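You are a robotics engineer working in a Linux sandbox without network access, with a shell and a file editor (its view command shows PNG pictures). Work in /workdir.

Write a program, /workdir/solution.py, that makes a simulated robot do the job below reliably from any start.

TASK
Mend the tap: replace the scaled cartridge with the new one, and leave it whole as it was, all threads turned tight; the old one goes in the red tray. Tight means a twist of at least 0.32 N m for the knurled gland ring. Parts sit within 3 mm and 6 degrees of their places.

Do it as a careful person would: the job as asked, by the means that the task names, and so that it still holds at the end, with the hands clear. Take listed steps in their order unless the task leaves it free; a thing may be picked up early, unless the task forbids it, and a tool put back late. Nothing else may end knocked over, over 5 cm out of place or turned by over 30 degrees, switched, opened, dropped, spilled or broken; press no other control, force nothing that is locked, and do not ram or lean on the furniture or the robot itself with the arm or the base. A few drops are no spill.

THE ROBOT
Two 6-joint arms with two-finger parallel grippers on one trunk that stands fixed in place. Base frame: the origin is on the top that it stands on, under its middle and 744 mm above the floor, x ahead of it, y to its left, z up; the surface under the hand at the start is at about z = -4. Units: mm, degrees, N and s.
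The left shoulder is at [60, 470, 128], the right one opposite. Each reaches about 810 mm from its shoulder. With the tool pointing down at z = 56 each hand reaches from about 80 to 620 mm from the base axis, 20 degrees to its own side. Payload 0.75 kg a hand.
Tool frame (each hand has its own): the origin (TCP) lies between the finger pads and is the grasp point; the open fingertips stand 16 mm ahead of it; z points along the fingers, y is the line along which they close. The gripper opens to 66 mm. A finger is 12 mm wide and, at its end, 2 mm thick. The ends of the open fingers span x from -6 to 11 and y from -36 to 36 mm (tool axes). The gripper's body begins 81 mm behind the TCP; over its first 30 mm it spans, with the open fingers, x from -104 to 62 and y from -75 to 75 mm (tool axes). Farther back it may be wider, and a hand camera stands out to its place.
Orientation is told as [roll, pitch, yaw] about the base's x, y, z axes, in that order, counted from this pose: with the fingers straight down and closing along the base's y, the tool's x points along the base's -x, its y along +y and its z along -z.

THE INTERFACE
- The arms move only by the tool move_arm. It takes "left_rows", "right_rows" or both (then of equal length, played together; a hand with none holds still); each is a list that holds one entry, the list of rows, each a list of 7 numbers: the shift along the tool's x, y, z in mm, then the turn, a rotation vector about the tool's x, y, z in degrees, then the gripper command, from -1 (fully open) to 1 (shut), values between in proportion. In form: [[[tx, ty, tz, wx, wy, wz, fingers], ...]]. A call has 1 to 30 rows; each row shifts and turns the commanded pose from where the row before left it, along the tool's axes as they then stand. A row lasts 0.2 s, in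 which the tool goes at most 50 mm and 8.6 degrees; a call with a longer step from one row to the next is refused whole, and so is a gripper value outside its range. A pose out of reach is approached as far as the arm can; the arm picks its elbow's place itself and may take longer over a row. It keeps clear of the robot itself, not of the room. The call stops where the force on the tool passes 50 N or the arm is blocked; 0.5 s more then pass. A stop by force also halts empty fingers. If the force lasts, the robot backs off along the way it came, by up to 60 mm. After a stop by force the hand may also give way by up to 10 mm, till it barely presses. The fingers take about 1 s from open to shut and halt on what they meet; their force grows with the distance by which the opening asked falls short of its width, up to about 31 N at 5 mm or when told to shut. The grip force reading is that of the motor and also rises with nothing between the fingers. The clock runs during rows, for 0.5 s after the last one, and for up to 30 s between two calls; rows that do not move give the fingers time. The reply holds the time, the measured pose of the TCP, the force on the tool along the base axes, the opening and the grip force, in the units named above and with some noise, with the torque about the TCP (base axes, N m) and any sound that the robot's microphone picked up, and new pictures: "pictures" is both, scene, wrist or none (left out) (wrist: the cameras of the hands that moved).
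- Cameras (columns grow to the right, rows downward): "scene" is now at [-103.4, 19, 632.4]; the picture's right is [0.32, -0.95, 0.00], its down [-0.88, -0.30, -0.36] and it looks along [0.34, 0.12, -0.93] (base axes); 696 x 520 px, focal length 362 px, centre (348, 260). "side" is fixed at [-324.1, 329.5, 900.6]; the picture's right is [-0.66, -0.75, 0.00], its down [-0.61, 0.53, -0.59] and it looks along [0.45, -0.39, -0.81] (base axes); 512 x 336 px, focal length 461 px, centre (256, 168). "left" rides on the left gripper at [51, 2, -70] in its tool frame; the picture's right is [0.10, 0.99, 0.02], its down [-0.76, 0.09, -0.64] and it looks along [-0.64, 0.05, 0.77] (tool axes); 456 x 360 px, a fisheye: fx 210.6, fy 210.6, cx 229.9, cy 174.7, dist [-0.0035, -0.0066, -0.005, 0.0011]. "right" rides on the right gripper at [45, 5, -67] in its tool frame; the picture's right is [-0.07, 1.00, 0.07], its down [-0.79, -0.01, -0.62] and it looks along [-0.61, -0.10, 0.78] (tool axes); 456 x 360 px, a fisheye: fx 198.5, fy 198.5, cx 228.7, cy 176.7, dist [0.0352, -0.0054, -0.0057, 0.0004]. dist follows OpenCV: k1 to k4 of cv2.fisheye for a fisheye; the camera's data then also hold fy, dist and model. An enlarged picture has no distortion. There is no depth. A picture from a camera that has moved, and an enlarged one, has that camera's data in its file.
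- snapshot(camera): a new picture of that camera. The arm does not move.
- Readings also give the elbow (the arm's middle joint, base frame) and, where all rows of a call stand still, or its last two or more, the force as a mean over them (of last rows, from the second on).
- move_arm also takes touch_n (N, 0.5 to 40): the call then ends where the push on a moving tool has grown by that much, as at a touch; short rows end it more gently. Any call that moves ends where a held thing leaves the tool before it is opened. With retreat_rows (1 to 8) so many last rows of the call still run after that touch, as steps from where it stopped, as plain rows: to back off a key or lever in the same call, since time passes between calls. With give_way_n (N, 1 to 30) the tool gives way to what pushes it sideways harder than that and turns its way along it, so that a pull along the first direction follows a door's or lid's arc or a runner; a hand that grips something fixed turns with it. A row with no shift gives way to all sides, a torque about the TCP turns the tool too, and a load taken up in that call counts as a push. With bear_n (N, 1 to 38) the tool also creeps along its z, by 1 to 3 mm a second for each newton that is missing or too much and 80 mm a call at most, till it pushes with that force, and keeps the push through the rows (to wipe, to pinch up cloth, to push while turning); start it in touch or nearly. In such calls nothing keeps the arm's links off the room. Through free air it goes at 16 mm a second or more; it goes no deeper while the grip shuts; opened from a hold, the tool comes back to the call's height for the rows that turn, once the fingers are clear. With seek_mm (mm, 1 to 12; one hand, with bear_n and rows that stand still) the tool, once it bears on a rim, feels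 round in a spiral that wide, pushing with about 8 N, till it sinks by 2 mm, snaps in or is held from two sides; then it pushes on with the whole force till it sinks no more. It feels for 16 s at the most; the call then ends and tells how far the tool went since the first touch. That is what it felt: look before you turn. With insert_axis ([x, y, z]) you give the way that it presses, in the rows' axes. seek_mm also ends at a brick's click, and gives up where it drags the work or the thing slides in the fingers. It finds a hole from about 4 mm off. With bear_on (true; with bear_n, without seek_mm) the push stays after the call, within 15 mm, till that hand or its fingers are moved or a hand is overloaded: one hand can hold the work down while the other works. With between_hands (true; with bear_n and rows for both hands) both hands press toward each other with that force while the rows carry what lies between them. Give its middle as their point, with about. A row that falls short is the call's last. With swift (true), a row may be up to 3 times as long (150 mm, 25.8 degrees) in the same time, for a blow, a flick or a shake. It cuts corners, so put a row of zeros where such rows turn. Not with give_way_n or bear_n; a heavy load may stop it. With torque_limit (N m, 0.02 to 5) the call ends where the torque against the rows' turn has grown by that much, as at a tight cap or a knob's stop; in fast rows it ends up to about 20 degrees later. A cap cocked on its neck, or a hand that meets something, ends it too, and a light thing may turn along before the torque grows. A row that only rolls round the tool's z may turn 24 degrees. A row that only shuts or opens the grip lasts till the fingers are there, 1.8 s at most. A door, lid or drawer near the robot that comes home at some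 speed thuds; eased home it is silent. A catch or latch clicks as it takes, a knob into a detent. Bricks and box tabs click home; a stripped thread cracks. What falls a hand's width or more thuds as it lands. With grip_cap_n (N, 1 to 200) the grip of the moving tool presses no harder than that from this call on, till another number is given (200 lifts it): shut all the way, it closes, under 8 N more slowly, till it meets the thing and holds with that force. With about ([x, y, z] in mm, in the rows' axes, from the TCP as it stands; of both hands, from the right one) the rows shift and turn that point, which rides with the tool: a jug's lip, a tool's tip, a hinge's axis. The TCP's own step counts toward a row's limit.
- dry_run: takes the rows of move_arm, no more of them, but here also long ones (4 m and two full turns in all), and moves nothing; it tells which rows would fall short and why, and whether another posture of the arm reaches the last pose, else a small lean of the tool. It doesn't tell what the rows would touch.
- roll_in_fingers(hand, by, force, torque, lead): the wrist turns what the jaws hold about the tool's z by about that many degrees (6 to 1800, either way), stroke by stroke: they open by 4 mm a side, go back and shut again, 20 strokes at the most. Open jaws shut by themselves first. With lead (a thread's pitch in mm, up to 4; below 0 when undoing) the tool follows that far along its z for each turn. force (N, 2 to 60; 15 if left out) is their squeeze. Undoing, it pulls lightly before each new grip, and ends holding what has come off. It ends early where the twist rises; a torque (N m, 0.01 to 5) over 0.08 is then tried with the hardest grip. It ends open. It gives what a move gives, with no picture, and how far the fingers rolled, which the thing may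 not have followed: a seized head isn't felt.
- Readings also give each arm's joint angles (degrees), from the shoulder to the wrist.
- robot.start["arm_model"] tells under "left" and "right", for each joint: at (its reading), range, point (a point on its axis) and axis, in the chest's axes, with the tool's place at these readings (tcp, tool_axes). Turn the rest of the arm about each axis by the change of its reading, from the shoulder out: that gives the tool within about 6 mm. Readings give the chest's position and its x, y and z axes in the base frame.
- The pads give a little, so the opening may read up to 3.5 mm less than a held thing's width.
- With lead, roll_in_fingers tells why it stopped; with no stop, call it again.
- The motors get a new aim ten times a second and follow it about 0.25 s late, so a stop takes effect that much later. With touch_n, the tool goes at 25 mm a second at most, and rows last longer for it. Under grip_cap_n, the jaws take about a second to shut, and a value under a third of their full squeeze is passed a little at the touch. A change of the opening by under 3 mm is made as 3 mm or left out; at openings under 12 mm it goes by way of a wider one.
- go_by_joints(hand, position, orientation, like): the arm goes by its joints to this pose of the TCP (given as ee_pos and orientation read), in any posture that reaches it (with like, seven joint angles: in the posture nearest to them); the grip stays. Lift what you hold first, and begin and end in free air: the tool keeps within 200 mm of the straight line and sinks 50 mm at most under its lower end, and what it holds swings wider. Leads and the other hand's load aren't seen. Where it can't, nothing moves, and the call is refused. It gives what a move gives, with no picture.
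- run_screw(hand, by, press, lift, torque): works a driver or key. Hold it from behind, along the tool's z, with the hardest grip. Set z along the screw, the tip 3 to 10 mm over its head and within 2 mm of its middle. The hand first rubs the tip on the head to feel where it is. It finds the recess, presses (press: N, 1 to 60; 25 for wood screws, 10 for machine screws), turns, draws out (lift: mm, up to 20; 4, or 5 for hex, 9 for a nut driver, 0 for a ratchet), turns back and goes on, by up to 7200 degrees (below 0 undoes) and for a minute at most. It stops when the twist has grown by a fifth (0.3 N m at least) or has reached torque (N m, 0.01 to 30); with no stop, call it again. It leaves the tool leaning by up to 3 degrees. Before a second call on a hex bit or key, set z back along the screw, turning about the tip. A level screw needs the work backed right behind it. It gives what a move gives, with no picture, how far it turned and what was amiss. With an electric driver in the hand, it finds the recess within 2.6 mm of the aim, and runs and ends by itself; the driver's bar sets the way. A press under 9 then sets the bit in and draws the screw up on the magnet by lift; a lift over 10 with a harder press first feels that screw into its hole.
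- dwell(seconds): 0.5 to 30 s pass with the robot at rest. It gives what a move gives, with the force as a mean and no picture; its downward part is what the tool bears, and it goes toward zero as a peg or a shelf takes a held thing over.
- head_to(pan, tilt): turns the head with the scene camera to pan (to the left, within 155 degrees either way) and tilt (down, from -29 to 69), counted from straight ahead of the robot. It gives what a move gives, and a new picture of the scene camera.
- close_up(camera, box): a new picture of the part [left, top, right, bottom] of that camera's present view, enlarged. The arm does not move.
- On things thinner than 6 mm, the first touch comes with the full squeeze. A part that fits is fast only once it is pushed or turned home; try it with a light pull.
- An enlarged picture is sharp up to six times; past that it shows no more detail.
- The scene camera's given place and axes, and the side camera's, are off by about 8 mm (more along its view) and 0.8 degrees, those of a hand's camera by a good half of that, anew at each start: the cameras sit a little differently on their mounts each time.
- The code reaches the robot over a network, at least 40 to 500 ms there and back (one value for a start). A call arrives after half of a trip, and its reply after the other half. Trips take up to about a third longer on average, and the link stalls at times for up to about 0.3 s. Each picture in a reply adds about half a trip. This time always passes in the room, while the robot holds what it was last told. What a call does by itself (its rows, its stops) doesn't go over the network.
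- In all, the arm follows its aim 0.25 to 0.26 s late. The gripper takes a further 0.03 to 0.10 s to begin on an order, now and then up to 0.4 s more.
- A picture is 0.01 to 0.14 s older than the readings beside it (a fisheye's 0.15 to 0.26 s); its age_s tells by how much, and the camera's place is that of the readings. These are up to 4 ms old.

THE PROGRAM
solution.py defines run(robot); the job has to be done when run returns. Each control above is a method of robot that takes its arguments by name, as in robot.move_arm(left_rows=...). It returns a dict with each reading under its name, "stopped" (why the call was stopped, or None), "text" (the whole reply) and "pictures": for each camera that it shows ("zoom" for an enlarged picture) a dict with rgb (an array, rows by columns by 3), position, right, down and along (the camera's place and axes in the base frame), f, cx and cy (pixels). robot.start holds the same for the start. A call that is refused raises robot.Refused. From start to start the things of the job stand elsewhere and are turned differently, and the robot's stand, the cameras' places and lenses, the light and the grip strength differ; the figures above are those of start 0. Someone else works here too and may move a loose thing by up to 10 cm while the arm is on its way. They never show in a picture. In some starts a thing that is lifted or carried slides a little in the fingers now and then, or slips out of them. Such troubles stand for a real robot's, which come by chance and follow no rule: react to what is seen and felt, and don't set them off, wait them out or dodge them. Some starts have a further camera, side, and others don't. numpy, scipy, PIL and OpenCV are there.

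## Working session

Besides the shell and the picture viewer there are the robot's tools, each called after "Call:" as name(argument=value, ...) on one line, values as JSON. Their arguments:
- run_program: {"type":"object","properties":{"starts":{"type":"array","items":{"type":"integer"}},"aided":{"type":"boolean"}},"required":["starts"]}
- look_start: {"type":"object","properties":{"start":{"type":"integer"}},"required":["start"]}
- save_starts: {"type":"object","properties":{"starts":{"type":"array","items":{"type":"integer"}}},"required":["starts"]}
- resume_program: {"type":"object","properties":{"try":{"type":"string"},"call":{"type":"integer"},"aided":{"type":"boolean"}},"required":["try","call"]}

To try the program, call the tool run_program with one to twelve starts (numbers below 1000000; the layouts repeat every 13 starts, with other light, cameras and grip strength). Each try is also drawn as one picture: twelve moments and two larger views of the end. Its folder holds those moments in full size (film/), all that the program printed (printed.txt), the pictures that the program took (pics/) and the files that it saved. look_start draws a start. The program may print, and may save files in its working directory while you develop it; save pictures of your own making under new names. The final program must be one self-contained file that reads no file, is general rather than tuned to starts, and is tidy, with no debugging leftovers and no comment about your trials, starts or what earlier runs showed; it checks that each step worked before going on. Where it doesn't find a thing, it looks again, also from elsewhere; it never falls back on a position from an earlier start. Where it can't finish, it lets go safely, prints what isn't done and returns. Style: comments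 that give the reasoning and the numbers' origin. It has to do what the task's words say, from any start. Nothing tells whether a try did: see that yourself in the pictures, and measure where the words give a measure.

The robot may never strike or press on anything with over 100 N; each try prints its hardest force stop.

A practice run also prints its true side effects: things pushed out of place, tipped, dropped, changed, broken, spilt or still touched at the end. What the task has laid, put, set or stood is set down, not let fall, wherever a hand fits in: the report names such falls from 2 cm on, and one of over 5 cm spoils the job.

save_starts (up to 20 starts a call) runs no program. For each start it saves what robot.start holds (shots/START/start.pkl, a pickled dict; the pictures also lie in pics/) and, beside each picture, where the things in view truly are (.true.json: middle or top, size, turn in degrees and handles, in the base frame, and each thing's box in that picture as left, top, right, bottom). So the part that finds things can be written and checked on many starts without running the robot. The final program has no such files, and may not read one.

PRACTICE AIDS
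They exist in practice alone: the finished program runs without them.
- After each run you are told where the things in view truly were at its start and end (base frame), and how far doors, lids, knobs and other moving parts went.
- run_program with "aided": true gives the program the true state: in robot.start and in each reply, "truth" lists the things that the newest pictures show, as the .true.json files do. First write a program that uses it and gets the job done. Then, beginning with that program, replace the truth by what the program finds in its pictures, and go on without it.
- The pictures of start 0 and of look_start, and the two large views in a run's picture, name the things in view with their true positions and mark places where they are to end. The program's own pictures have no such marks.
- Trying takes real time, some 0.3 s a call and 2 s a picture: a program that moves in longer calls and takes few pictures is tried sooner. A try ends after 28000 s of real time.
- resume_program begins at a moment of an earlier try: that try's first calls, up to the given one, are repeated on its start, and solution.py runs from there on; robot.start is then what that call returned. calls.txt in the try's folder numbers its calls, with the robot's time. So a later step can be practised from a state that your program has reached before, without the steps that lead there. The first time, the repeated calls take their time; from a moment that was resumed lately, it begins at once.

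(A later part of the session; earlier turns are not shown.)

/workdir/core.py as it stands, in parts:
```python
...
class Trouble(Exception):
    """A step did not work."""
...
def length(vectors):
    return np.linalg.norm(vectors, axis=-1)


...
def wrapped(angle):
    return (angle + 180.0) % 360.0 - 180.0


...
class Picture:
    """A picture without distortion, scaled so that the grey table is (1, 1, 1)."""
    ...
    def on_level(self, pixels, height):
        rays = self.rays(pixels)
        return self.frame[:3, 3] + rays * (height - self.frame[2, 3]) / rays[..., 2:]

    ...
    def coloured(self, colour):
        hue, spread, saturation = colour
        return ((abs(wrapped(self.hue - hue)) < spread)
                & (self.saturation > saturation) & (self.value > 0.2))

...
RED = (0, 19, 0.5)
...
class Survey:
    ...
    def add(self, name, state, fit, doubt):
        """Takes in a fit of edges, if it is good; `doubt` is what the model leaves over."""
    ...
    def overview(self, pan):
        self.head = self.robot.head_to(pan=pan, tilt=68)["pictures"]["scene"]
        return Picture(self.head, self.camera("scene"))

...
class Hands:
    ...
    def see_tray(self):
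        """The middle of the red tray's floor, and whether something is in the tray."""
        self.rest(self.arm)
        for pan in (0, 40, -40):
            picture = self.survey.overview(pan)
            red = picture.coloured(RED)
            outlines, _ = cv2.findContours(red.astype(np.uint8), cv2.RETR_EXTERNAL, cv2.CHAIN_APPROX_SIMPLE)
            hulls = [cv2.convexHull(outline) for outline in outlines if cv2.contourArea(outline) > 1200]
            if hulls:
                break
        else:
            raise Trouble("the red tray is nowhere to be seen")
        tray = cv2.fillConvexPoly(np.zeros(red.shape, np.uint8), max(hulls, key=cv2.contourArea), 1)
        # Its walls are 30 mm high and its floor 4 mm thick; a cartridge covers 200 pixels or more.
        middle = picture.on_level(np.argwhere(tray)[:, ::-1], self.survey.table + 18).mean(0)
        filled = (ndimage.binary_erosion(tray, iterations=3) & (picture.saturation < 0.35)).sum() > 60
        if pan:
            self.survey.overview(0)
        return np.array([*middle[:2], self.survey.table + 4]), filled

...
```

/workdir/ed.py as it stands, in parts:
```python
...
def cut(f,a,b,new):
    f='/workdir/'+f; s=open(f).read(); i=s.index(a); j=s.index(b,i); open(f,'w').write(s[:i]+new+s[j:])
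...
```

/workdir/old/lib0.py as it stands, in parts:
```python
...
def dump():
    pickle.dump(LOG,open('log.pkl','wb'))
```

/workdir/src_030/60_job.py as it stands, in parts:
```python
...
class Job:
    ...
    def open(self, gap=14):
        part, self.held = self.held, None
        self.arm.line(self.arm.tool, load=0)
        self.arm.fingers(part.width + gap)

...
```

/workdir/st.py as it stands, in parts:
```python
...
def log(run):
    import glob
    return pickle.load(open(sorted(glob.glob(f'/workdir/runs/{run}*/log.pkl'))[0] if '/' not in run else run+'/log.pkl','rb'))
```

```bash
cd /workdir && cat src/30_tapfit.py src/35_parts.py src/50_survey.py
```

```text
# ---------------------------------------------------------------- the tap as a gauge
# The tap's frame: origin on the table under the pillar, x along the spout.
# Sizes were measured in close-ups and hold for a knob 40 mm wide; the whole
# tap is some percent larger or smaller, and that scale is found each time.

BLOCK_X, BLOCK_Y, BLOCK_TOP = (-52.3, 118.9), (-52.3, 52.3), 25.5
LABEL_X, LABEL_Y = (33.3, 100.5), (26.5, 45.9)
KNOB_EDGE = (20.0, 136.3)  # radius and height of the seated knob's upper edge
RIM = (17.0, 97.0)  # and of the threaded mouth of the bore
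FLANGE = 100.0  # the height of a seated cartridge's flange
PILLAR = np.vstack([circle(27, 25), circle(26, 106), circle(23, 143)])
SPOUT = np.array([[x, y, z] for x in (0, 98) for y in (-11, 11) for z in (46, 88)])

# Hue, its spread and least saturation, after balancing on the table's grey.
WOOD = (38, 24, 0.14)
BLUE = (218, 35, 0.4)
BRASS = (42, 25, 0.4)
VERDIGRIS = (120, 55, 0.06)
RED = (0, 19, 0.5)


def corners_of(xs, ys):
    return np.array([(xs[0], ys[0]), (xs[1], ys[0]), (xs[1], ys[1]), (xs[0], ys[1])])


def tap_edges(eye, with_knob):
    """Points and directions of the edges across which wood ends or the knob begins."""
    edges = []
    block = corners_of(BLOCK_X, BLOCK_Y)
    for first, last in zip(block, np.roll(block, -1, 0)):
        outward = np.array([last[1] - first[1], first[0] - last[0]])
        height = 0 if (eye[:2] - first) @ outward > 0 else BLOCK_TOP  # is that side in view?
        edges.append(line_points([*first, height], [*last, height], 40))
    label = corners_of(LABEL_X, LABEL_Y)[::-1]
    for first, last in zip(label, np.roll(label, -1, 0)):
        edges.append(line_points([*first, BLOCK_TOP], [*last, BLOCK_TOP], int(length(last - first) / 3)))
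    if with_knob:
        near = np.degrees(np.arccos(min(1, KNOB_EDGE[0] / length(eye[:2])))) + 10
        far_arc = bearing(eye) + np.linspace(near, 360 - near, 40)
        edges.append((circle(*KNOB_EDGE, far_arc), circle(1, 0, far_arc - 90)))
    return joined(edges)


def sight_tap(picture, frame, with_knob, reaches, hidden):
    """Fits the camera's pose to those of the tap's edges that nothing hides."""
    def edges_from(frame):
        points, tangents = tap_edges(frame[:3, 3], with_knob)
        pixels = picture.pixels(points, frame)
        behind_tap = (sample(picture.covered([PILLAR, SPOUT], frame), pixels) > 0) & (points[:, 2] <= BLOCK_TOP)
        free = ~behind_tap & (sample(hidden, pixels) == 0)
        return points[free], tangents[free]

    warmth = picture.rgb[..., 0] - picture.rgb[..., 2]
    return fit_edges(picture, warmth, edges_from, frame, np.full(6, 20), reaches)


def aim_at_block(picture, frame):
    """Swings the camera's pose so that the block's outline covers most wood."""
    box = np.array([[*corner, z] for corner in corners_of(BLOCK_X, BLOCK_Y) for z in (0, BLOCK_TOP)])
    block = picture.covered([box], frame)[::4, ::4]
    border = cv2.dilate(block, np.ones((9, 9), np.uint8))
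    template = (2.0 * block - border) * (1 - picture.covered([PILLAR, SPOUT], frame)[::4, ::4])
    reach = int(picture.f * 0.25 / 4)  # readings and mount are off by 12 degrees at the most
    wood = np.pad(picture.coloured(WOOD)[::4, ::4].astype(np.float32), reach)
    match = cv2.matchTemplate(wood, template.astype(np.float32), cv2.TM_CCORR)
    shift = 4.0 * (np.array(cv2.minMaxLoc(match)[3]) - reach)
    middle = picture.pixels(box.mean(0), frame) - picture.centre
    seen, expected = unit([*(middle + shift), picture.f]), unit([*middle, picture.f])
    return frame @ pose(axes=turn(np.degrees(np.cross(seen, expected))))


def tap_guesses(picture, table):
    """Poses of the tap, best first: a blue blob with the block's wood round its foot."""
    wood = cv2.blur(picture.coloured(WOOD).astype(np.float32), (3, 3))
    x, y = grid(np.arange(-80, 148, 6), np.arange(-81, 82, 6)).T
    on_block = (x > BLOCK_X[0]) & (x < BLOCK_X[1]) & (abs(y) < BLOCK_Y[1])
    points = np.c_[x, y, np.full(len(x), BLOCK_TOP)]
    _, _, stats, middles = cv2.connectedComponentsWithStats(picture.coloured(BLUE).astype(np.uint8))
    guesses = []
    for middle in middles[1:][stats[1:, cv2.CC_STAT_AREA] > 60]:
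        place = picture.on_level(middle, table + KNOB_EDGE[1] - 7)
        frames = [pose([*place[:2], table], turn(UP * yaw)) for yaw in range(0, 360, 3)]
        woods = [sample(wood, picture.pixels(carry(frame, points))) for frame in frames]
        scores = [seen[on_block].mean() - seen[~on_block].mean() for seen in woods]
        guesses.append((max(scores), frames[int(np.argmax(scores))]))
    return [frame for score, frame in sorted(guesses, key=lambda g: -g[0]) if score > 0.25]


# A finger's outline from the hand's camera, in the tool's frame with y counted
# from the pad: its back, its end and its inner edge. Measured at several openings.
FINGER_EDGES = np.array([[(11.5, 8.8, 0), (8.1, 1.8, 16.5)], [(8.1, 0, 16.5), (-1.8, 0, 16.5)],
                         [(-1.8, 0, 16.5), (-8.2, 1.8, 0)]])
TIP, PAD = 16.5, 5.0  # how far the tips are ahead of the TCP, and of where the pads bear


def sight_fingers(picture, mount, width):
    """Fits the camera's pose on the hand to the black fingertips."""
    left = [line_points(*(edge + [0, width / 2, 0]), 15) for edge in FINGER_EDGES]
    edges = joined(left + [(points * [1, -1, 1], tangents * [-1, 1, -1]) for points, tangents in left])
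    darkness = -np.minimum(picture.value, 0.9)
    shifts = grid(*[np.arange(-18, 19, 1.5)] * 2, np.arange(-21, 22, 3)) @ mount[:3, :3].T
    mount = shift_onto(picture, darkness, edges, mount, shifts, 6)
    return fit_edges(picture, darkness, lambda _: edges, mount, [9, 9, 9, 0.3, 0.3, 0.3], (10, 6, 4))


# ---------------------------------------------------------------- the loose parts

TOPPLED = 82.0  # the tilt of a cartridge that lies on its foot and its flange


class Part:
    """A turned part. Its frame has the origin under its middle and z along its axis.

    `profile` gives radius and height from foot to top, `marks` the clear
    circles on its upper side, `seat` the height of its foot in the tap, and
    `hold` the radius and height at which the fingertips take it as it stands:
    as far down as they can get, since it may slide a centimetre in them.
    """

    def __init__(self, name, colour, scale, profile, marks, seat, hold):
        self.name, self.colour, self.seat = name, colour, seat * scale
        self.profile, self.marks = np.array(profile) * scale, np.array(marks) * scale
        self.radius, self.height = self.profile.max(0)
        self.is_cartridge = self.height > 2 * self.radius
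        # Lying, it is taken at its top, which is clear of whatever it has rolled against.
        self.holds = np.array(hold) * scale, self.profile[-1] - [0, PAD + 2]
        # Its frame when it lies over the origin with its top toward -x.
        self.toppled = pose(UP * self.radius, turn(UP * 180) @ turn([0, TOPPLED, 0])) @ pose(-UP * self.height / 2)
        self.frame = None  # where it was last seen or left

    @property
    def lies(self):
        return self.frame is not None and bool(self.frame[2, 2] < 0.5)

    @property
    def attitude(self):
        return self.toppled if self.lies else np.eye(4)

    @property
    def width(self):
        return 2 * self.holds[self.lies][0]

    @property
    def hold(self):
        return self.holds[self.lies][1]

    @property
    def pivot(self):
        """Where the pads bear on it; it can tilt about that."""
        return pose(UP * (self.hold + PAD))

    def tilted(self, frame, angle):
        return frame @ self.pivot @ pose(axes=turn([0, angle, 0])) @ inverse(self.pivot)

    def rests_at(self, place):
        """Its frames when at rest there: it stands, or, if it is a cartridge, may have toppled any way."""
        yaws = range(0, 360, 15) if self.is_cartridge else ()
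        return [pose(place)] + [pose(place, turn(UP * yaw)) @ self.toppled for yaw in yaws]

    def patches(self, picture):
        """The mask of what could be this part. Chrome has no colour, but the ring's hole is dark."""
        mask = picture.coloured(self.colour) if self.colour else picture.value < 0.5
        if self.colour not in (BLUE, BRASS):
            mask &= ndimage.maximum_filter(picture.saturation, 5) < 0.4
        return ndimage.binary_closing(mask, iterations=2).astype(np.uint8)

    def is_twin(self, picture, mask):
        """Whether the mask covers the other cartridge: 0.6 or more of the new one shows brass, 0.1 of the old."""
        brass = picture.coloured(BRASS)[mask].sum() > 0.3 * mask.sum()
        return self.colour == (VERDIGRIS if brass else BRASS)

    def solids(self):
        return [np.vstack([circle(*rim, np.arange(0, 360, 6)) for rim in rims])
                for rims in zip(self.profile, self.profile[1:])]

    def edges(self, picture, frame, hidden):
        """Its outline and its marks, but for what the mask `hidden` covers."""
        eye = frame[:3, 3]

        def rim(radius, height):
            angles = np.arange(0, 360, 75 / radius)  # a point every 1.3 mm
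            return circle(radius, height, angles), circle(np.sign(eye[2] - height), 0, angles + 90)

        edges = [rim(*size) for size in self.profile]
        for (radius, low), (upper, high) in zip(self.profile, self.profile[1:]):
            if radius == upper < length(eye[:2]) and high - low > 5:
                side = np.degrees(np.arccos(radius / length(eye[:2])))
                left, right = circle(radius, 0, bearing(eye) + np.array([-side, side]))
                edges += [line_points(right + UP * low, right + UP * high, 10),
                          line_points(left + UP * high, left + UP * low, 10)]
        solids = self.solids()

        def outside(edge, mask, gap):
            pixels, normals = edge_normals(picture, *edge, frame)
            free = sample(mask, pixels + gap * normals) == 0
            return edge[0][free], edge[1][free]

        edges = [outside(joined(edges), picture.covered(solids, frame), 1.5)]
        for radius, height in self.marks:
            if unit(eye - UP * height)[2] > 0.5:
                above = [solid for solid in solids if solid[:, 2].mean() > height + 2]
                edges.append(outside(rim(radius, height), picture.covered(above, frame), 0))
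        if unit(eye)[2] < 0.7:  # only a cartridge is seen from the side; its washer's seam then shows
            near = bearing(eye) + np.arange(-60, 61, 4)
            edges.append((circle(*self.profile[2], near), circle(1, 0, near + 90)))
        return outside(joined(edges), hidden, 0)


def parts_at(scale):
    """The knob, the ring and the old and the new cartridge, as measured in close-ups."""
    cartridge = dict(profile=[(10.8, 0), (10.8, 4), (11.9, 4), (11.9, 28.7), (15.2, 28.7), (15.2, 31.9),
                              (9.5, 31.9), (9.5, 46.7), (3.6, 46.7), (3.6, 62.1)],
                     marks=[(3.6, 62.1), (9.5, 46.7)], seat=68.1, hold=(9.4, 34.3))
    return (Part("the knob", BLUE, scale,
                 profile=[(19.7, 0), (19.7, 15), (20, 15), (20, 19.7), (16.1, 23.8), (8.4, 24.3)],
                 marks=[(8.5, 23.8)], seat=116.5, hold=(19.5, 2)),
            Part("the gland ring", None, scale, profile=[(22.8, 0), (22.8, 14.2), (21.3, 16)],
                 marks=[(10.2, 16), (22.8, 14.2)], seat=89, hold=(23, 0.5)),
            Part("the old cartridge", VERDIGRIS, scale, **cartridge),
            Part("the new cartridge", BRASS, scale, **cartridge))


def finger_solids(width):
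    """Both fingers in the tool's frame, out to where they leave the camera's view."""
    back, _, inner = FINGER_EDGES
    left = np.array([back[1], inner[0], 4 * back[0] - 3 * back[1], 4 * inner[1] - 3 * inner[0],
                     (4 * back[0] - 3 * back[1]) * [1, 0, 1]]) + [0, width / 2, 0]
    return [left, left * [1, -1, 1]]


# ---------------------------------------------------------------- the survey

class Survey:
    """Finds together where the tap is and how the arms and the cameras are off.

    The tap is screwed down, so each picture of its block gives a camera's true
    pose. Joint offsets and a camera's seat on its bracket explain these poses
    to about 0.3 mm and 0.1 degrees.
    """

    # How far each unknown may be off: the tap's x, y, z, yaw and scale (%); a
    # camera's shift and turn in its own axes; an arm's joint offsets.
    SPREADS = {"tap": [50, 50, 7, 30, 3], "scene": [7, 7, 15, 0.7, 0.7, 0.7],
               "left": [5, 5, 9, 0.4, 0.4, 0.4, 0.8, 0.8, 0.8, 3, 2, 2],
               "right": [5, 5, 9, 0.4, 0.4, 0.4, 0.8, 0.8, 0.8, 3, 2, 2]}

    def __init__(self, robot, arms):
        self.robot, self.arms = robot, arms
        self.first_guess = self.tap = pose(UP * -4.0)  # the table is at about -4
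        self.scale, self.scene_seat = 1.0, np.eye(4)
        self.spreads = np.concatenate(list(self.SPREADS.values()))
        self.unknowns = np.zeros(len(self.spreads))
        self.sightings = []
        self.head = robot.start["pictures"]["scene"]

    @property
    def table(self):
        return self.tap[2, 3]

    def on_tap(self, points):
        return carry(self.tap, np.asarray(points, float) * self.scale)

    def from_tap(self, frame):
        """A pose in the frame and at the scale of the tap's model."""
        out = inverse(self.tap) @ frame
        out[:3, 3] /= self.scale
        return out

    def adopt(self, unknowns):
        self.unknowns = unknowns
        tap, scene, left, right = np.split(unknowns, [5, 11, 23])
        self.tap = self.first_guess @ pose(tap[:3], turn(UP * tap[3]))
        self.scale = 1 + tap[4] / 100
        self.scene_seat = nudge(scene)
        for arm, own in ((self.arms["left"], left), (self.arms["right"], right)):
            arm.mount, arm.offsets = arm.told_mount @ nudge(own[:6]), own[6:]

    def camera(self, name, state=None):
        """A camera's true pose, now or in an earlier state of the head or the motors."""
        if name == "scene":
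            return (told_frame(self.head) if state is None else state) @ self.scene_seat
        arm = self.arms[name]
        return arm.chain((arm.motors if state is None else state) + arm.offsets)[0] @ arm.mount

    def misses(self, unknowns):
        self.adopt(unknowns)
        out = [unknowns / self.spreads]
        for name, state, seen, weight in self.sightings:
            expected = self.arms[name].mount if state is None else self.from_tap(self.camera(name, state))
            off = expected @ inverse(seen)
            out.append(weight @ np.r_[off[:3, 3], turn_vector(off)])
        return np.concatenate(out)

    def add(self, name, state, fit, doubt):
        """Takes in a fit of edges, if it is good; `doubt` is what the model leaves over."""
        seen, information, share = fit
        if share < 0.7:
            return False
        spread = np.linalg.inv(information) + np.diag(np.repeat(doubt, 3)) ** 2
        self.sightings.append((name, state, seen, np.linalg.cholesky(np.linalg.inv(spread)).T))
        self.adopt(least_squares(self.misses, self.unknowns, x_scale=self.spreads,
                                 loss="soft_l1", f_scale=3, max_nfev=20, ftol=1e-4).x)
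        return True

    def overview(self, pan):
        self.head = self.robot.head_to(pan=pan, tilt=68)["pictures"]["scene"]
        return Picture(self.head, self.camera("scene"))

    def close_up(self, name, points):
        """An enlarged picture that takes in these points."""
        frame = self.camera(name)
        seen = carry(inverse(frame), points)
        flat = np.clip(seen[:, :2] / np.maximum(seen[:, 2:], 1), -1.3, 1.3)
        window = np.array([flat.min(0), flat.max(0)])
        lens = self.head if name == "scene" else self.arms[name].lens
        box = window
        if name != "scene":
            # The robot shows what spans the box's corners once the fisheye's
            # bend (radius = angle, near enough) is taken out.
            box = np.arctan(window)
            for _ in range(12):
                corners = corners_of(*box.T)
                corners = unit(corners) * np.tan(np.minimum(length(corners), 1.3))[:, None]
                box = box + 0.25 * (window - [corners.min(0), corners.max(0)]).clip(-0.3, 0.3)
        size = np.array(lens["rgb"].shape[1::-1])
        box = box * lens["f"] + [lens["cx"], lens["cy"]]
        low = np.clip(box[0], 0, size - 24)
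        high = np.clip(box[1], low + 24, size)
        data = self.robot.close_up(camera=name, box=[int(v) for v in (*low, *high)])["pictures"]["zoom"]
        return Picture(data, frame)

    def sight(self, name, with_knob=False, rough=False):
        """Looks at the block and, if its edges fit, adds what that tells."""
        margin = 35 if rough else 10
        outline = [[x, y, z] for x in (BLOCK_X[0] - margin, BLOCK_X[1] + margin)
                   for y in (BLOCK_Y[0] - margin, BLOCK_Y[1] + margin) for z in (0, BLOCK_TOP)]
        picture = self.close_up(name, self.on_tap(np.vstack([outline, PILLAR]) if with_knob else outline))
        guess = self.from_tap(picture.frame)
        if rough:
            guess = aim_at_block(picture, guess)
        reaches = (30, 20, 12, 6, 3) if rough else (12, 6, 3)
        state = told_frame(self.head) if name == "scene" else self.arms[name].motors
        return self.add(name, state, sight_tap(picture, guess, with_knob, reaches, picture.black()), [0.25, 0.1])

    def find_tap(self):
        """Begins the survey with the head's camera, which turns aside for another look if need be."""
        self.sightings = []
        for pan in (0, -30, 30):
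            for guess in tap_guesses(self.overview(pan), self.table):
                for yaw in (0, 10, -10):
                    self.first_guess = guess @ pose(axes=turn(UP * yaw))
                    self.adopt(np.zeros(len(self.spreads)))
                    if self.sight("scene", with_knob=True, rough=True):
                        if pan:
                            self.overview(0)
                        return
        raise Trouble("the tap is nowhere to be seen")

    def sight_fingers(self, arm, share):
        picture = self.close_up(arm.side, carry(arm.tool, grid([-20, 25], [-42, 42], [0, 30])))
        fit = sight_fingers(picture, arm.mount, arm.width)
        return fit[2] > share and self.add(arm.side, None, fit, [0.2, 2])
```

```bash
cd /workdir && cat src/40_arm.py; cat build.sh st.py ed.py; ls
```

```text
# ---------------------------------------------------------------- an arm

JOINTS = [0, 1, 3, 4, 5, 6]  # the third of the seven readings is no joint
OPENING, UPPER_ARM = 66.0, 300.0
HARDEST = 45.0  # N as read; the robot stops itself at 50
STIFFNESS = np.array([0.75, 4.6, 4.0, 0.18, 0.65, 0.18])  # N m per degree that a motor trails


class Arm:
    """Moves one hand to true poses.

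    The true joint angles are the motors' plus `offsets`, which the survey
    finds. Friction lets each motor trail its command by up to a degree; these
    lags are learnt for both directions and added to the commands.
    """

    def __init__(self, robot, side):
        self.robot, self.side = robot, side
        model, chest = robot.start["arm_model"][side], np.array(robot.start["chest position"])
        # The left arm's readings are mirrored; counted this way, both arms are alike.
        self.signs = np.array([-1, 1, 1, -1, 1, -1]) if side == "left" else np.ones(6)
        self.at = np.array(model["at"])[JOINTS] * self.signs
        self.ranges = np.array(model["range"])[JOINTS]
        self.points = np.array(model["point"])[JOINTS] + chest
        self.axes = unit(np.array(model["axis"])[JOINTS]) * self.signs[:, None]
        self.tool_at = pose(model["tcp"] + chest,
                            Rotation.from_matrix(np.array(model["tool_axes"]).T).as_matrix())
        self.shoulder = self.points[1]
        self.offsets = np.zeros(6)
        self.sag = np.array([0, -0.9, 0, 0, -0.2, 0])
        self.friction = np.array([0.1, 0.85, 0.4, 0.14, 0.25, 0.25])
        self.grip, self.last_sound = -1.0, ""
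        self.note(robot.start)
        self.command = self.read
        self.lens = robot.start["pictures"][side]
        self.told_mount = inverse(self.read) @ told_frame(self.lens)
        self.mount = self.told_mount

    def chain(self, angles):
        """The tool's pose at these joint angles, and its change per degree of each."""
        frame, points, axes = np.eye(4), [], []
        for point, axis, angle in zip(self.points, self.axes, angles - self.at):
            points.append(carry(frame, point))
            axes.append(frame[:3, :3] @ axis)
            spin = turn(axis * angle)
            frame = frame @ pose(point - spin @ point, spin)
        tool = frame @ self.tool_at
        return tool, np.hstack([np.radians(np.cross(axes, tool[:3, 3] - points)), axes]).T

    def solve(self, goal, angles):
        """Joint angles near `angles` that give the pose, or None."""
        for _ in range(40):
            tool, rates = self.chain(angles)
            miss = np.r_[goal[:3, 3] - tool[:3, 3], turn_vector(goal @ inverse(tool))]
            if abs(miss).max() < 1e-3:
                return angles
            step = np.linalg.lstsq(rates, miss, rcond=1e-4)[0]
            angles = angles + step * min(1, 25 / abs(step).max())
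        return None

    def motors_for(self, goal, near):
        angles = self.solve(goal, near + self.offsets)
        if angles is None:
            raise Trouble(f"the {self.side} hand cannot reach {goal[:3, 3].round()}")
        return angles - self.offsets

    @property
    def tool(self):
        return self.chain(self.motors + self.offsets)[0]

    def note(self, reply):
        def reading(name):
            return np.array(reply[f"{self.side}_{name}"], float)

        axes = Rotation.from_euler("xyz", reading("orientation"), degrees=True).as_matrix()
        self.read = pose(reading("ee_pos"), axes @ FINGERS_DOWN)
        told = reading("joint angles")[JOINTS] * self.signs
        solved = self.solve(self.read, told)  # the pose is read more finely than the angles
        self.motors = told if solved is None else solved
        self.force, self.torque = reading("force"), reading("ft_torque")
        self.width, self.squeeze = float(reading("gripper_width")), float(reading("grasp_force"))
        self.stopped, self.text = reply["stopped"], reply["text"]
        self.last_sound = "".join(line for line in self.text.splitlines() if "heard" in line) or self.last_sound

    def rows(self, commands):
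        steps = [inverse(last) @ command for last, command in zip([self.command, *commands], commands)]
        return {f"{self.side}_rows": [[[*s[:3, 3].tolist(), *turn_vector(s).tolist(), self.grip] for s in steps]]}

    def send(self, commands, **options):
        """Runs through commanded poses, one to a row, till a call is stopped."""
        for first in range(0, len(commands), 30):
            batch = commands[first:first + 30]
            self.note(self.robot.move_arm(**self.rows(batch), **options))
            self.command = batch[-1]
            if self.stopped:
                self.command = self.read
                if "torque_limit" in options and "torque" in self.stopped:
                    return
                raise (Overload if "passed its limit" in self.stopped else Trouble)(self.stopped)
            if "out of reach" in self.text:
                self.by_joints(self.read, self.motors)
                raise Trouble(f"the {self.side} arm fell short")

    def drive(self, postures, load=None, **options):
        """Runs through motor angles, one posture to a row, leading each joint by its lag.

        `load` is the upward force in N that the tool is to exert; it is given,
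        be it 0, whenever the tool touches something.
        """
        extra = self.chain(postures[-1])[1][2] * np.degrees(1e-3) * (load or 0) / STIFFNESS
        ways, commands = np.zeros(6), []
        for last, posture in zip([self.motors, *postures], postures):
            ways = np.clip(ways + (posture - last) / 0.2, -1, 1)
            commands.append(self.chain(posture + self.sag + ways * self.friction + extra)[0])
        # Under a heavy load the last command lies more than one row away.
        self.send(steps_to(self.command, commands[0], 45, 8)[:-1] + commands + commands[-1:], **options)
        if load is None and not self.stopped:
            short = np.clip(postures[-1] - self.motors, -1, 1)
            self.sag = self.sag + 0.25 * short
            self.friction = np.maximum(self.friction + 0.12 * short * ways, 0)

    def line(self, goal, step=25.0, **options):
        """Goes straight to a true pose, `step` mm to a row at the most."""
        postures = [self.motors]
        for tool in steps_to(self.tool, goal, step, 6):
            postures.append(self.motors_for(tool, postures[-1]))
        self.drive(postures[1:], **options)

    def posture_for(self, goal):
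        """Motor angles for a true pose, with the elbow up and clear of the joints' ends; or None."""
        heading = bearing(carry(goal, [0, 0, -200]) - self.shoulder)  # of the wrist
        roll = wrapped(heading + 90 - bearing(goal[:3, 1]))
        angles = self.solve(goal, np.array([heading, 10, 100, 0, 70, roll]))
        if angles is None:
            return None
        motors = wrapped(angles - self.offsets)
        inside = (motors > self.ranges[:, 0] + 5).all() and (motors < self.ranges[:, 1] - 5).all()
        # A straight elbow or wrist cannot be steered, and the room may end just beyond the left arm's stand.
        outboard = UPPER_ARM * np.sin(np.radians(motors[:2])).prod() * (self.side == "left")
        return motors if inside and motors[2] > 32 and motors[4] > 15 and outboard < 125 else None

    def swing(self, route):
        """Goes from posture to posture by turning all joints evenly, in rows of up to 30 mm and 7 degrees."""
        postures = [self.motors]
        for end in route:
            start = postures[-1]
            tools = [self.chain(angles)[0] for angles in np.linspace(start, end, 9)]
            steps = [inverse(first) @ last for first, last in zip(tools, tools[1:])]
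            count = int(8 * max(max(length(s[:3, 3]) / 30, length(turn_vector(s)) / 7) for s in steps)) + 1
            shares = np.r_[0.3, np.arange(1, count), count - 0.3, count] / count  # eased at both ends
            postures += [start + share * (end - start) for share in shares]
        self.drive(postures[1:])

    def can_run(self, postures):
        """Asks the robot whether it would keep clear of itself on the way through these postures."""
        tools = [self.chain(angles)[0] for last, posture in zip([self.motors, *postures], postures)
                 for angles in np.linspace(last, posture, int(abs(posture - last).max() / 40) + 2)[1:]]
        return "fall short" not in self.robot.dry_run(**self.rows(tools))["text"]

    def routes(self, posture):
        """Lists of postures that lead to another one.

        The arm turns where it is drawn in, short of the leaflet. The wrist
        rolls on the way, or, to get past the head's mast, afterwards or first.
        """
        now = self.motors
        for first, last in ((now, posture), (now, np.r_[posture[:5], now[5]]), (np.r_[now[:5], posture[5]], posture)):
            inner, outer = sorted([first, last],
                                  key=lambda angles: length(self.chain(angles)[0][:2, 3] - self.shoulder[:2]))
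            corner = np.r_[outer[0], inner[1:]] if abs(outer[0] - inner[0]) > 30 else first
            stops = [now, first, corner, last, posture]
            yield [stop for before, stop in zip(stops, stops[1:]) if stop is not before]

    def clear_route(self, posture, *onward):
        return next((route for route in self.routes(posture) if self.can_run([*route, *onward])), None)

    def go_to(self, goal):
        """Swings to a pose in the open. The robot's check cuts corners, so its no is not final."""
        posture = self.posture_for(goal)
        self.swing(self.clear_route(posture) or next(self.routes(posture)))

    def settle(self, goal, within):
        """Corrects the tool's place till it is `within` so many mm along its axes.

        Each move scatters by about 0.8 mm, so the bounds widen from try to try.
        """
        for ease in np.linspace(1, 2.5, 12):
            if length(carry(inverse(goal), self.tool[:3, 3]) / within) < ease:
                return
            if self.force[2] > 22:  # friction alone reads up to 15 N
                raise Trouble(f"the {self.side} hand has landed on something")
            self.line(goal, 3.0)

    def come_down(self, goal, within):
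        """Goes down to a pose. The first aim is high, since a long move may end 6 mm too low."""
        self.line(raised(goal, 6), 8)
        self.settle(goal, within)

    def rock(self, shift):
        """Rocks the tool to and fro, which lets a tight fit creep under a steady push or pull."""
        self.send([pose(shift * way) @ self.command for way in [1, 1, -1, -1] * 2 + [0]])

    def roll_to(self, angle, pace, **options):
        """Turns the wrist alone, `pace` degrees to a row at the most."""
        way = angle - self.motors[5]
        rolls = np.linspace(0, way, int(abs(way) / pace) + 2)[1:]
        self.send([self.command @ pose(axes=turn(UP * roll)) for roll in rolls], **options)

    def push(self, goal, most, step=1.5):
        """Works the tool up or down to a pose with up to `most` N, or till a snap; gives the way left."""
        way = np.sign(goal[2, 3] - self.tool[2, 3])
        force = 0.0
        with contextlib.suppress(Overload):
            for _ in range(80):
                before = self.tool[2, 3]
                left = (goal[2, 3] - before) * way
                if left < 0.4 or force > most or length(self.force) > HARDEST or "snap" in self.text:
                    break
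                self.line(raised(goal, -way * max(left - step, 0)), 2.0, load=way * force)
                gained = (self.tool[2, 3] - before) * way
                force = max(0.0, force + min(3.0, 3.0 * (0.7 * step - gained)))
        return (goal[2, 3] - self.tool[2, 3]) * way

    def by_joints(self, goal, posture):
        """Goes to a pose as the motors read it; afterwards the commanded pose is known."""
        angles = Rotation.from_matrix(goal[:3, :3] @ FINGERS_DOWN).as_euler("xyz", degrees=True)
        self.note(self.robot.go_by_joints(hand=self.side, position=goal[:3, 3].tolist(),
                                          orientation=angles.tolist(), like=np.insert(posture * self.signs, 2, 0).tolist()))
        self.command = self.read if self.stopped else goal

    def fingers(self, opening, **options):
        self.grip = float(np.clip(1 - 2 * opening / OPENING, -1, 1))
        self.send([self.command] * 2, **options)


#!/bin/bash
# build.sh -> final solution;  build.sh dev [x.py [RUN CALL]] -> with logging (an experiment's run, a resumed state)
cd /workdir
: > tmp/state.py
if [ -n "$3" ]; then python3 -c "
import pickle,base64
L=pickle.load(open('$3/log.pkl','rb'));print('BASE=${5:-$4}');print('STATE=',base64.b64encode(L[$4]['state']));print('STEP=',repr(L[$4].get('step')))" > tmp/state.py; fi
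if [ -z "$1" ]; then cat src/*.py > solution.py; else cat src/*.py $2 tmp/state.py dev.py > solution.py; fi
python3 -c "import ast;ast.parse(open('solution.py').read())"; cat src/*.py > core.py
import pickle,io,zlib,numpy as np,core
from core import *
np.set_printoptions(precision=2,suppress=True,linewidth=200)
def thaw(b):
    class U(pickle.Unpickler):
        def persistent_load(s,p): return None if p=='robot' else np.zeros(p[1],np.uint8) if p[0]=='a' else getattr(core,p[1])
    return U(io.BytesIO(zlib.decompress(b))).load()
def log(run):
    import glob
    return pickle.load(open(sorted(glob.glob(f'/workdir/runs/{run}*/log.pkl'))[0] if '/' not in run else run+'/log.pkl','rb'))
def sub(f,a,b):
    f='/workdir/'+f; s=open(f).read(); assert s.count(a)==1,(f,s.count(a),a); open(f,'w').write(s.replace(a,b))
def cut(f,a,b,new):
    f='/workdir/'+f; s=open(f).read(); i=s.index(a); j=s.index(b,i); open(f,'w').write(s[:i]+new+s[j:])
H,J,A,S,P,T,PIC='src/60_hands.py','src/70_job.py','src/40_arm.py','src/50_survey.py','src/35_parts.py','src/30_tapfit.py','src/20_picture.py'
build.sh
core.py
dev.py
draw.py
ed.py
joints.py
jplot.py
kin.py
mont.py
old
p2.py
pics
pics.py
q.py
refit.py
runs
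shots
show.sh
solution.py
spots.py
src
src_030
src_031
src_037
src_048
st.py
start0
steps.sh
tmp
tune.py
tune2.py
tune3.py
tune4.py
vis0.py
x.py
x1.py
x2.py
x3.py
x4.py
xh.py
zf.sh
```

```bash
cd /workdir && cat dev.py; ls runs | tail -30; ls runs/052_start178; df -h /workdir | tail -1; nproc
```

```text
# ---- DEV ONLY
import pickle, time, traceback, io, zlib, base64
LOG = []
OUT = []
SV = []
JOB = []
BASE = globals().get('BASE', 0)
np.set_printoptions(precision=2, suppress=True, linewidth=200)
def say(*a):
    OUT.append(f"[{len(LOG)-1}] " + " ".join(str(round(float(x), 2)) if isinstance(x, (float, np.floating)) else str(x) for x in a))
def truth():
    for e in LOG[::-1]:
        if e['r'].get('truth'):
            return {t['name']: t for t in e['r']['truth'][::-1]}
    return {}
def saytruth():
    if truth(): say('TRUTH', *[f"{n.split()[0]}:{t.get('centre') or t.get('top')} y{t['yaw']:.0f} t{t.get('tilt')}".replace('.0','') for n, t in truth().items() if n not in ('leaflet','red tray')])
class P(pickle.Pickler):
    def persistent_id(s, o):
        if isinstance(o, Spy): return 'robot'
        if isinstance(o, np.ndarray) and o.size > 50000: return ('a', o.shape)
        if isinstance(o, type) and globals().get(o.__name__) is o and o.__module__ == Spy.__module__: return ('c', o.__name__)
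def freeze():
    b = io.BytesIO(); P(b).dump(JOB[0] if JOB else SV[0]); return zlib.compress(b.getvalue())
def thaw(robot):
    class U(pickle.Unpickler):
        def persistent_load(s, p):
            return robot if p == 'robot' else np.zeros(p[1], np.uint8) if p[0] == 'a' else globals()[p[1]]
    o = U(io.BytesIO(zlib.decompress(base64.b64decode(STATE)))).load()
    if isinstance(o, Survey): SV.append(o)
    else: JOB.append(o); SV.append(o.survey)
    return o
def mark(name=''):
    if SV: LOG[-1]['state'] = freeze()
    if name: say('=====', name); LOG[-1]['step'] = name
class Spy:
    def __init__(s, robot):
        s._r = robot; s.start = robot.start; s.Refused = robot.Refused
        LOG.extend([dict(n='none', k={}, r={'pictures': {}})] * BASE)
        LOG.append(dict(n='start', k={}, r=robot.start))
    def __getattr__(s, n):
        def f(**k):
            try: r = getattr(s._r, n)(**k)
            except s.Refused as e:
                say('REFUSED', n, e); raise
            LOG.append(dict(n=n, k=k, r=r))
            return r
        return f
_note = Arm.note
def note(s, reply):
    _note(s, reply)
    T = s.tool; e = Rotation.from_matrix(T[:3, :3] @ FINGERS_DOWN).as_euler('xyz', degrees=True)
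    ex = [l for l in reply['text'].split('\n') if not l.startswith(('left_', 'right_', 'chest', 'head', 'clock', 'left joints', 'right joints', 'stops so far'))]
    say('   ', s.side[0], 't', reply['clock'], T[:3, 3].round(1), e.round(1), 'F', s.force, 'Tz', s.torque[2], 'w', s.width, s.squeeze, *ex)
Arm.note = note
_send = Arm.send
def send(s, *a, **k):
    o = _send(s, *a, **k)
    if not JOB: mark()
    return o
Arm.send = send
_pinit = Picture.__init__
def pinit(s, data, frame):
    _pinit(s, data, frame); s.index = len(LOG) - 1
    if LOG:
        LOG[-1]['frame'] = frame
        if SV: LOG[-1].update(tap=SV[0].tap, scale=SV[0].scale, tools={k: a.tool for k, a in SV[0].arms.items()}, widths={k: a.width for k, a in SV[0].arms.items()}, told={k: a.told_mount for k, a in SV[0].arms.items()})
Picture.__init__ = pinit
_sinit = Survey.__init__
def sinit(s, *a):
    _sinit(s, *a); SV.append(s)
Survey.__init__ = sinit
_fe = fit_edges
def fit_edges(picture, image, edges_from, frame, *a, **k):
    o = _fe(picture, image, edges_from, frame, *a, **k)
    d = o[0] @ inverse(frame); who = traceback.extract_stack()[-2].name
    at = [0, 0, 100] if who == 'sight_tap' else [0, 0, 0]
    if who.startswith('sight'): say('   fit', who, 'share', o[2], 'moved', carry(d, at) - at, turn_vector(d))
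    LOG[picture.index].setdefault('draw', []).append((picture.pixels(edges_from(o[0])[0], o[0]), o[2]))
    return o
_jf = Hands.fit
def jfit(s, part, guesses, shifts, camera=None):
    frames = [g[0] for g in guesses]; spreads = None if guesses[0][1] in (STANDING, LYING) else guesses[0][1]
    o = _jf(s, part, guesses, shifts, camera); frame = max(frames, key=lambda f: f[:3, 2] @ o[0][:3, 2]) if not spreads else frames[0]
    d = inverse(frame) @ o[0]; key = {'the old cartridge': 'scaled', 'the new cartridge': 'new'}.get(part.name, part.name.split()[-1])
    t = [t for t in LOG[-1]['r'].get('truth') or [] if key in t['name']]
    say('   SEE', traceback.extract_stack()[-2].name[4:], key, 'share', o[1], 'moved', d[:3, 3], turn_vector(d)[:2], 'centre', carry(o[0], UP * part.height / 2).round(1), 'tilt %.1f' % np.degrees(np.arccos(min(1, o[0][2, 2]))), *[(t['centre'], t['tilt']) for t in t])
    LOG[-1]['see'] = (part.name, frame, o[0], o[1], list(spreads or STANDING), s.arm.side)
    return o
Hands.fit = jfit
_fi = Hands.feel_in
def fi(s, *a):
    n = len(LOG)
    try: _fi(s, *a)
    finally: say('FEEL', s.held.name, s.height(), len(LOG) - n)
Hands.feel_in = fi
_succeeds = succeeds
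def succeeds(robot, job, step):
    names = [s.__name__ for _, s in STEPS] + ['withdraw']
    if names.index(step.__name__) < names.index(globals().get('STEP') or names[0]): return True
    def wrapped_step(job):
        mark(step.__name__)
        try: step(job)
        except Trouble as e:
            say('TROUBLE', e, [f.name for f in traceback.extract_tb(e.__traceback__)][1:5]); print(len(LOG) - 1, step.__name__, end=' '); raise
        finally: saytruth()
    return _succeeds(robot, job, wrapped_step)
_jinit = Hands.__init__
def jinit(s, robot):
    if 'STATE' in globals():
        s.__dict__.update(thaw(robot).__dict__); JOB.clear()
        if hasattr(s, 'knob'):
            for k, p in zip(('knob', 'ring', 'old', 'new'), parts_at(s.survey.scale)):
                o = getattr(s, k); p.frame = o.frame; setattr(s, k, p)
                if s.held is o: s.held = p
        for a in s.arms.values(): a.__dict__.setdefault('last_sound', '')
    else: _jinit(s, robot)
    JOB.append(s)
Hands.__init__ = jinit
TRIES = globals().get('DEVTRIES', 6)
_run = run
def run(robot):
    t0 = time.process_time()
    try: _run(Spy(robot))
    except Exception:
        say(traceback.format_exc()); print(traceback.format_exc().strip().split('\n')[-1][-150:], [l for l in OUT if '=====' in l][-1:])
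    finally:
        if SV: say('survey', SV[0].tap[:3, 3], SV[0].scale * 100, *np.split(SV[0].unknowns, [5, 11, 17, 23, 29])[1:])
        say('cpu', time.process_time() - t0)
        open('out.txt', 'w').write('\n'.join(OUT) + '\n'); pickle.dump(LOG, open('log.pkl', 'wb'))
050_start162
050_start163
050_start164
050_start165
050_start166
050_start167
051_start155
051_start163
051_start165
051_start168
051_start169
051_start170
051_start171
051_start172
051_start173
051_start174
051_start175
051_start176
052_start177
052_start178
052_start179
052_start180
052_start181
052_start182
052_start183
052_start184
052_start185
052_start186
052_start187
052_start188
calls.txt
film
film.png
log.pkl
out.txt
pics
printed.txt
solution.py
/dev/vda        252G   12G   70G  15% /
2
```

```bash
cd /workdir && cat > trays.py <<'E'
import glob,pickle,sys,os
from st import *
out=[]
for d in sorted(glob.glob('runs/0[45]*')):
    if not os.path.exists(d+'/log.pkl'): continue
    L=log(d)
    tr=[t for e in L for t in (e['r'].get('truth') or []) if t['name']=='red tray']
    if not tr: continue
    for i,e in enumerate(L):
        if e['n']=='head_to' and 'frame' in e and i>20:
            out.append((d,i,e['r']['pictures']['scene'],e['frame'],e['tap'],tr[0],e['r'].get('truth')))
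pickle.dump(out,open('tmp/trays.pkl','wb')); print(len(out))
E
python3 trays.py; cat > x5.py <<'E'
from st import *
D=pickle.load(open('tmp/trays.pkl','rb'))
good=[];bad=[]
for d,i,data,frame,tap,tr,T in D:
    p=Picture(data,frame); red=p.coloured(RED)
    tr=[t for t in T or [] if t['name']=='red tray'] or [tr]; tr=tr[0]
    outlines,_=cv2.findContours(red.astype(np.uint8), cv2.RETR_EXTERNAL, cv2.CHAIN_APPROX_SIMPLE)
    n=0
    for o in outlines:
        if cv2.contourArea(o)<600: continue
        h=cv2.convexHull(o); m=cv2.fillConvexPoly(np.zeros(red.shape,np.uint8),h,1)>0
        w=p.on_level(h[:,0],tap[2,3]+18)[:,:2].astype(np.float32)
        c,s,a=cv2.minAreaRect(w)
        row=[*c,min(s),max(s),np.median(wrapped(p.hue[m&red])),np.median(p.saturation[m&red]),np.median(p.value[m&red]),cv2.contourArea(o)]
        tc=tr.get('centre') or tr.get('top')
        if length(np.array(c)-tc[:2])<40: good.append(row); n+=1
        else: bad.append((d,i,np.array(row)))
    if not n: print('none',d,i,tr)
good=np.array(good); print(len(good)); print(np.percentile(good,[0,1,50,99,100],axis=0))
seen=set()
for d,i,r in bad:
    if d not in seen: print(d,i,r)
    seen.add(d)
print(tr)
E
python3 x5.py
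```

```text
209
209
[[  50.46  105.97  113.61  142.99  -13.2     0.62    0.74 2254.5 ]
 [  50.6   106.14  113.65  143.07  -13.1     0.62    0.75 2256.5 ]
 [ 129.13  199.22  126.32  154.33    2.16    0.76    0.96 3740.  ]
 [ 254.55  367.71  136.16  169.13   13.86    0.96    1.34 6000.  ]
 [ 255.01  367.79  136.21  169.17   13.95    0.96    1.44 6003.  ]]
runs/052_start178 175 [-108.57 -620.21   24.47  357.28   16.32    0.65    0.61 1845.5 ]
{'name': 'red tray', 'top': [92.0, 191.0, -5.0], 'size': [129.0, 105.0], 'yaw': -84.0}
```

```bash
cd /workdir && python3 - <<'E'
from ed import *
cut(H,'''        for pan in (0, 40, -40):
            picture = self.survey.overview(pan)''','''        filled = (ndimage''','''        level = self.survey.table + 18  # its walls are 30 mm high and its floor is 4 mm thick
        for pan in (0, 40, -40):
            picture = self.survey.overview(pan)
            red = picture.coloured(RED)
            outlines, _ = cv2.findContours(red.astype(np.uint8), cv2.RETR_EXTERNAL, cv2.CHAIN_APPROX_SIMPLE)
            hulls = [cv2.convexHull(outline) for outline in outlines if cv2.contourArea(outline) > 1200]
            # It shows about 125 by 155 mm large; furniture may be reddish too.
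            sizes = [cv2.minAreaRect(np.float32(picture.on_level(hull[:, 0], level)[:, :2]))[1] for hull in hulls]
            hulls = [hull for hull, size in zip(hulls, sizes) if 85 < min(size) and max(size) < 210]
            if hulls:
                break
        else:
            raise Trouble("the red tray is nowhere to be seen")
        tray = cv2.fillConvexPoly(np.zeros(red.shape, np.uint8), max(hulls, key=cv2.contourArea), 1)
        middle = picture.on_level(np.argwhere(tray)[:, ::-1], level).mean(0)
        # A cartridge covers 200 pixels or more.
''')
E
./build.sh dev
```

```text
(no output)
```

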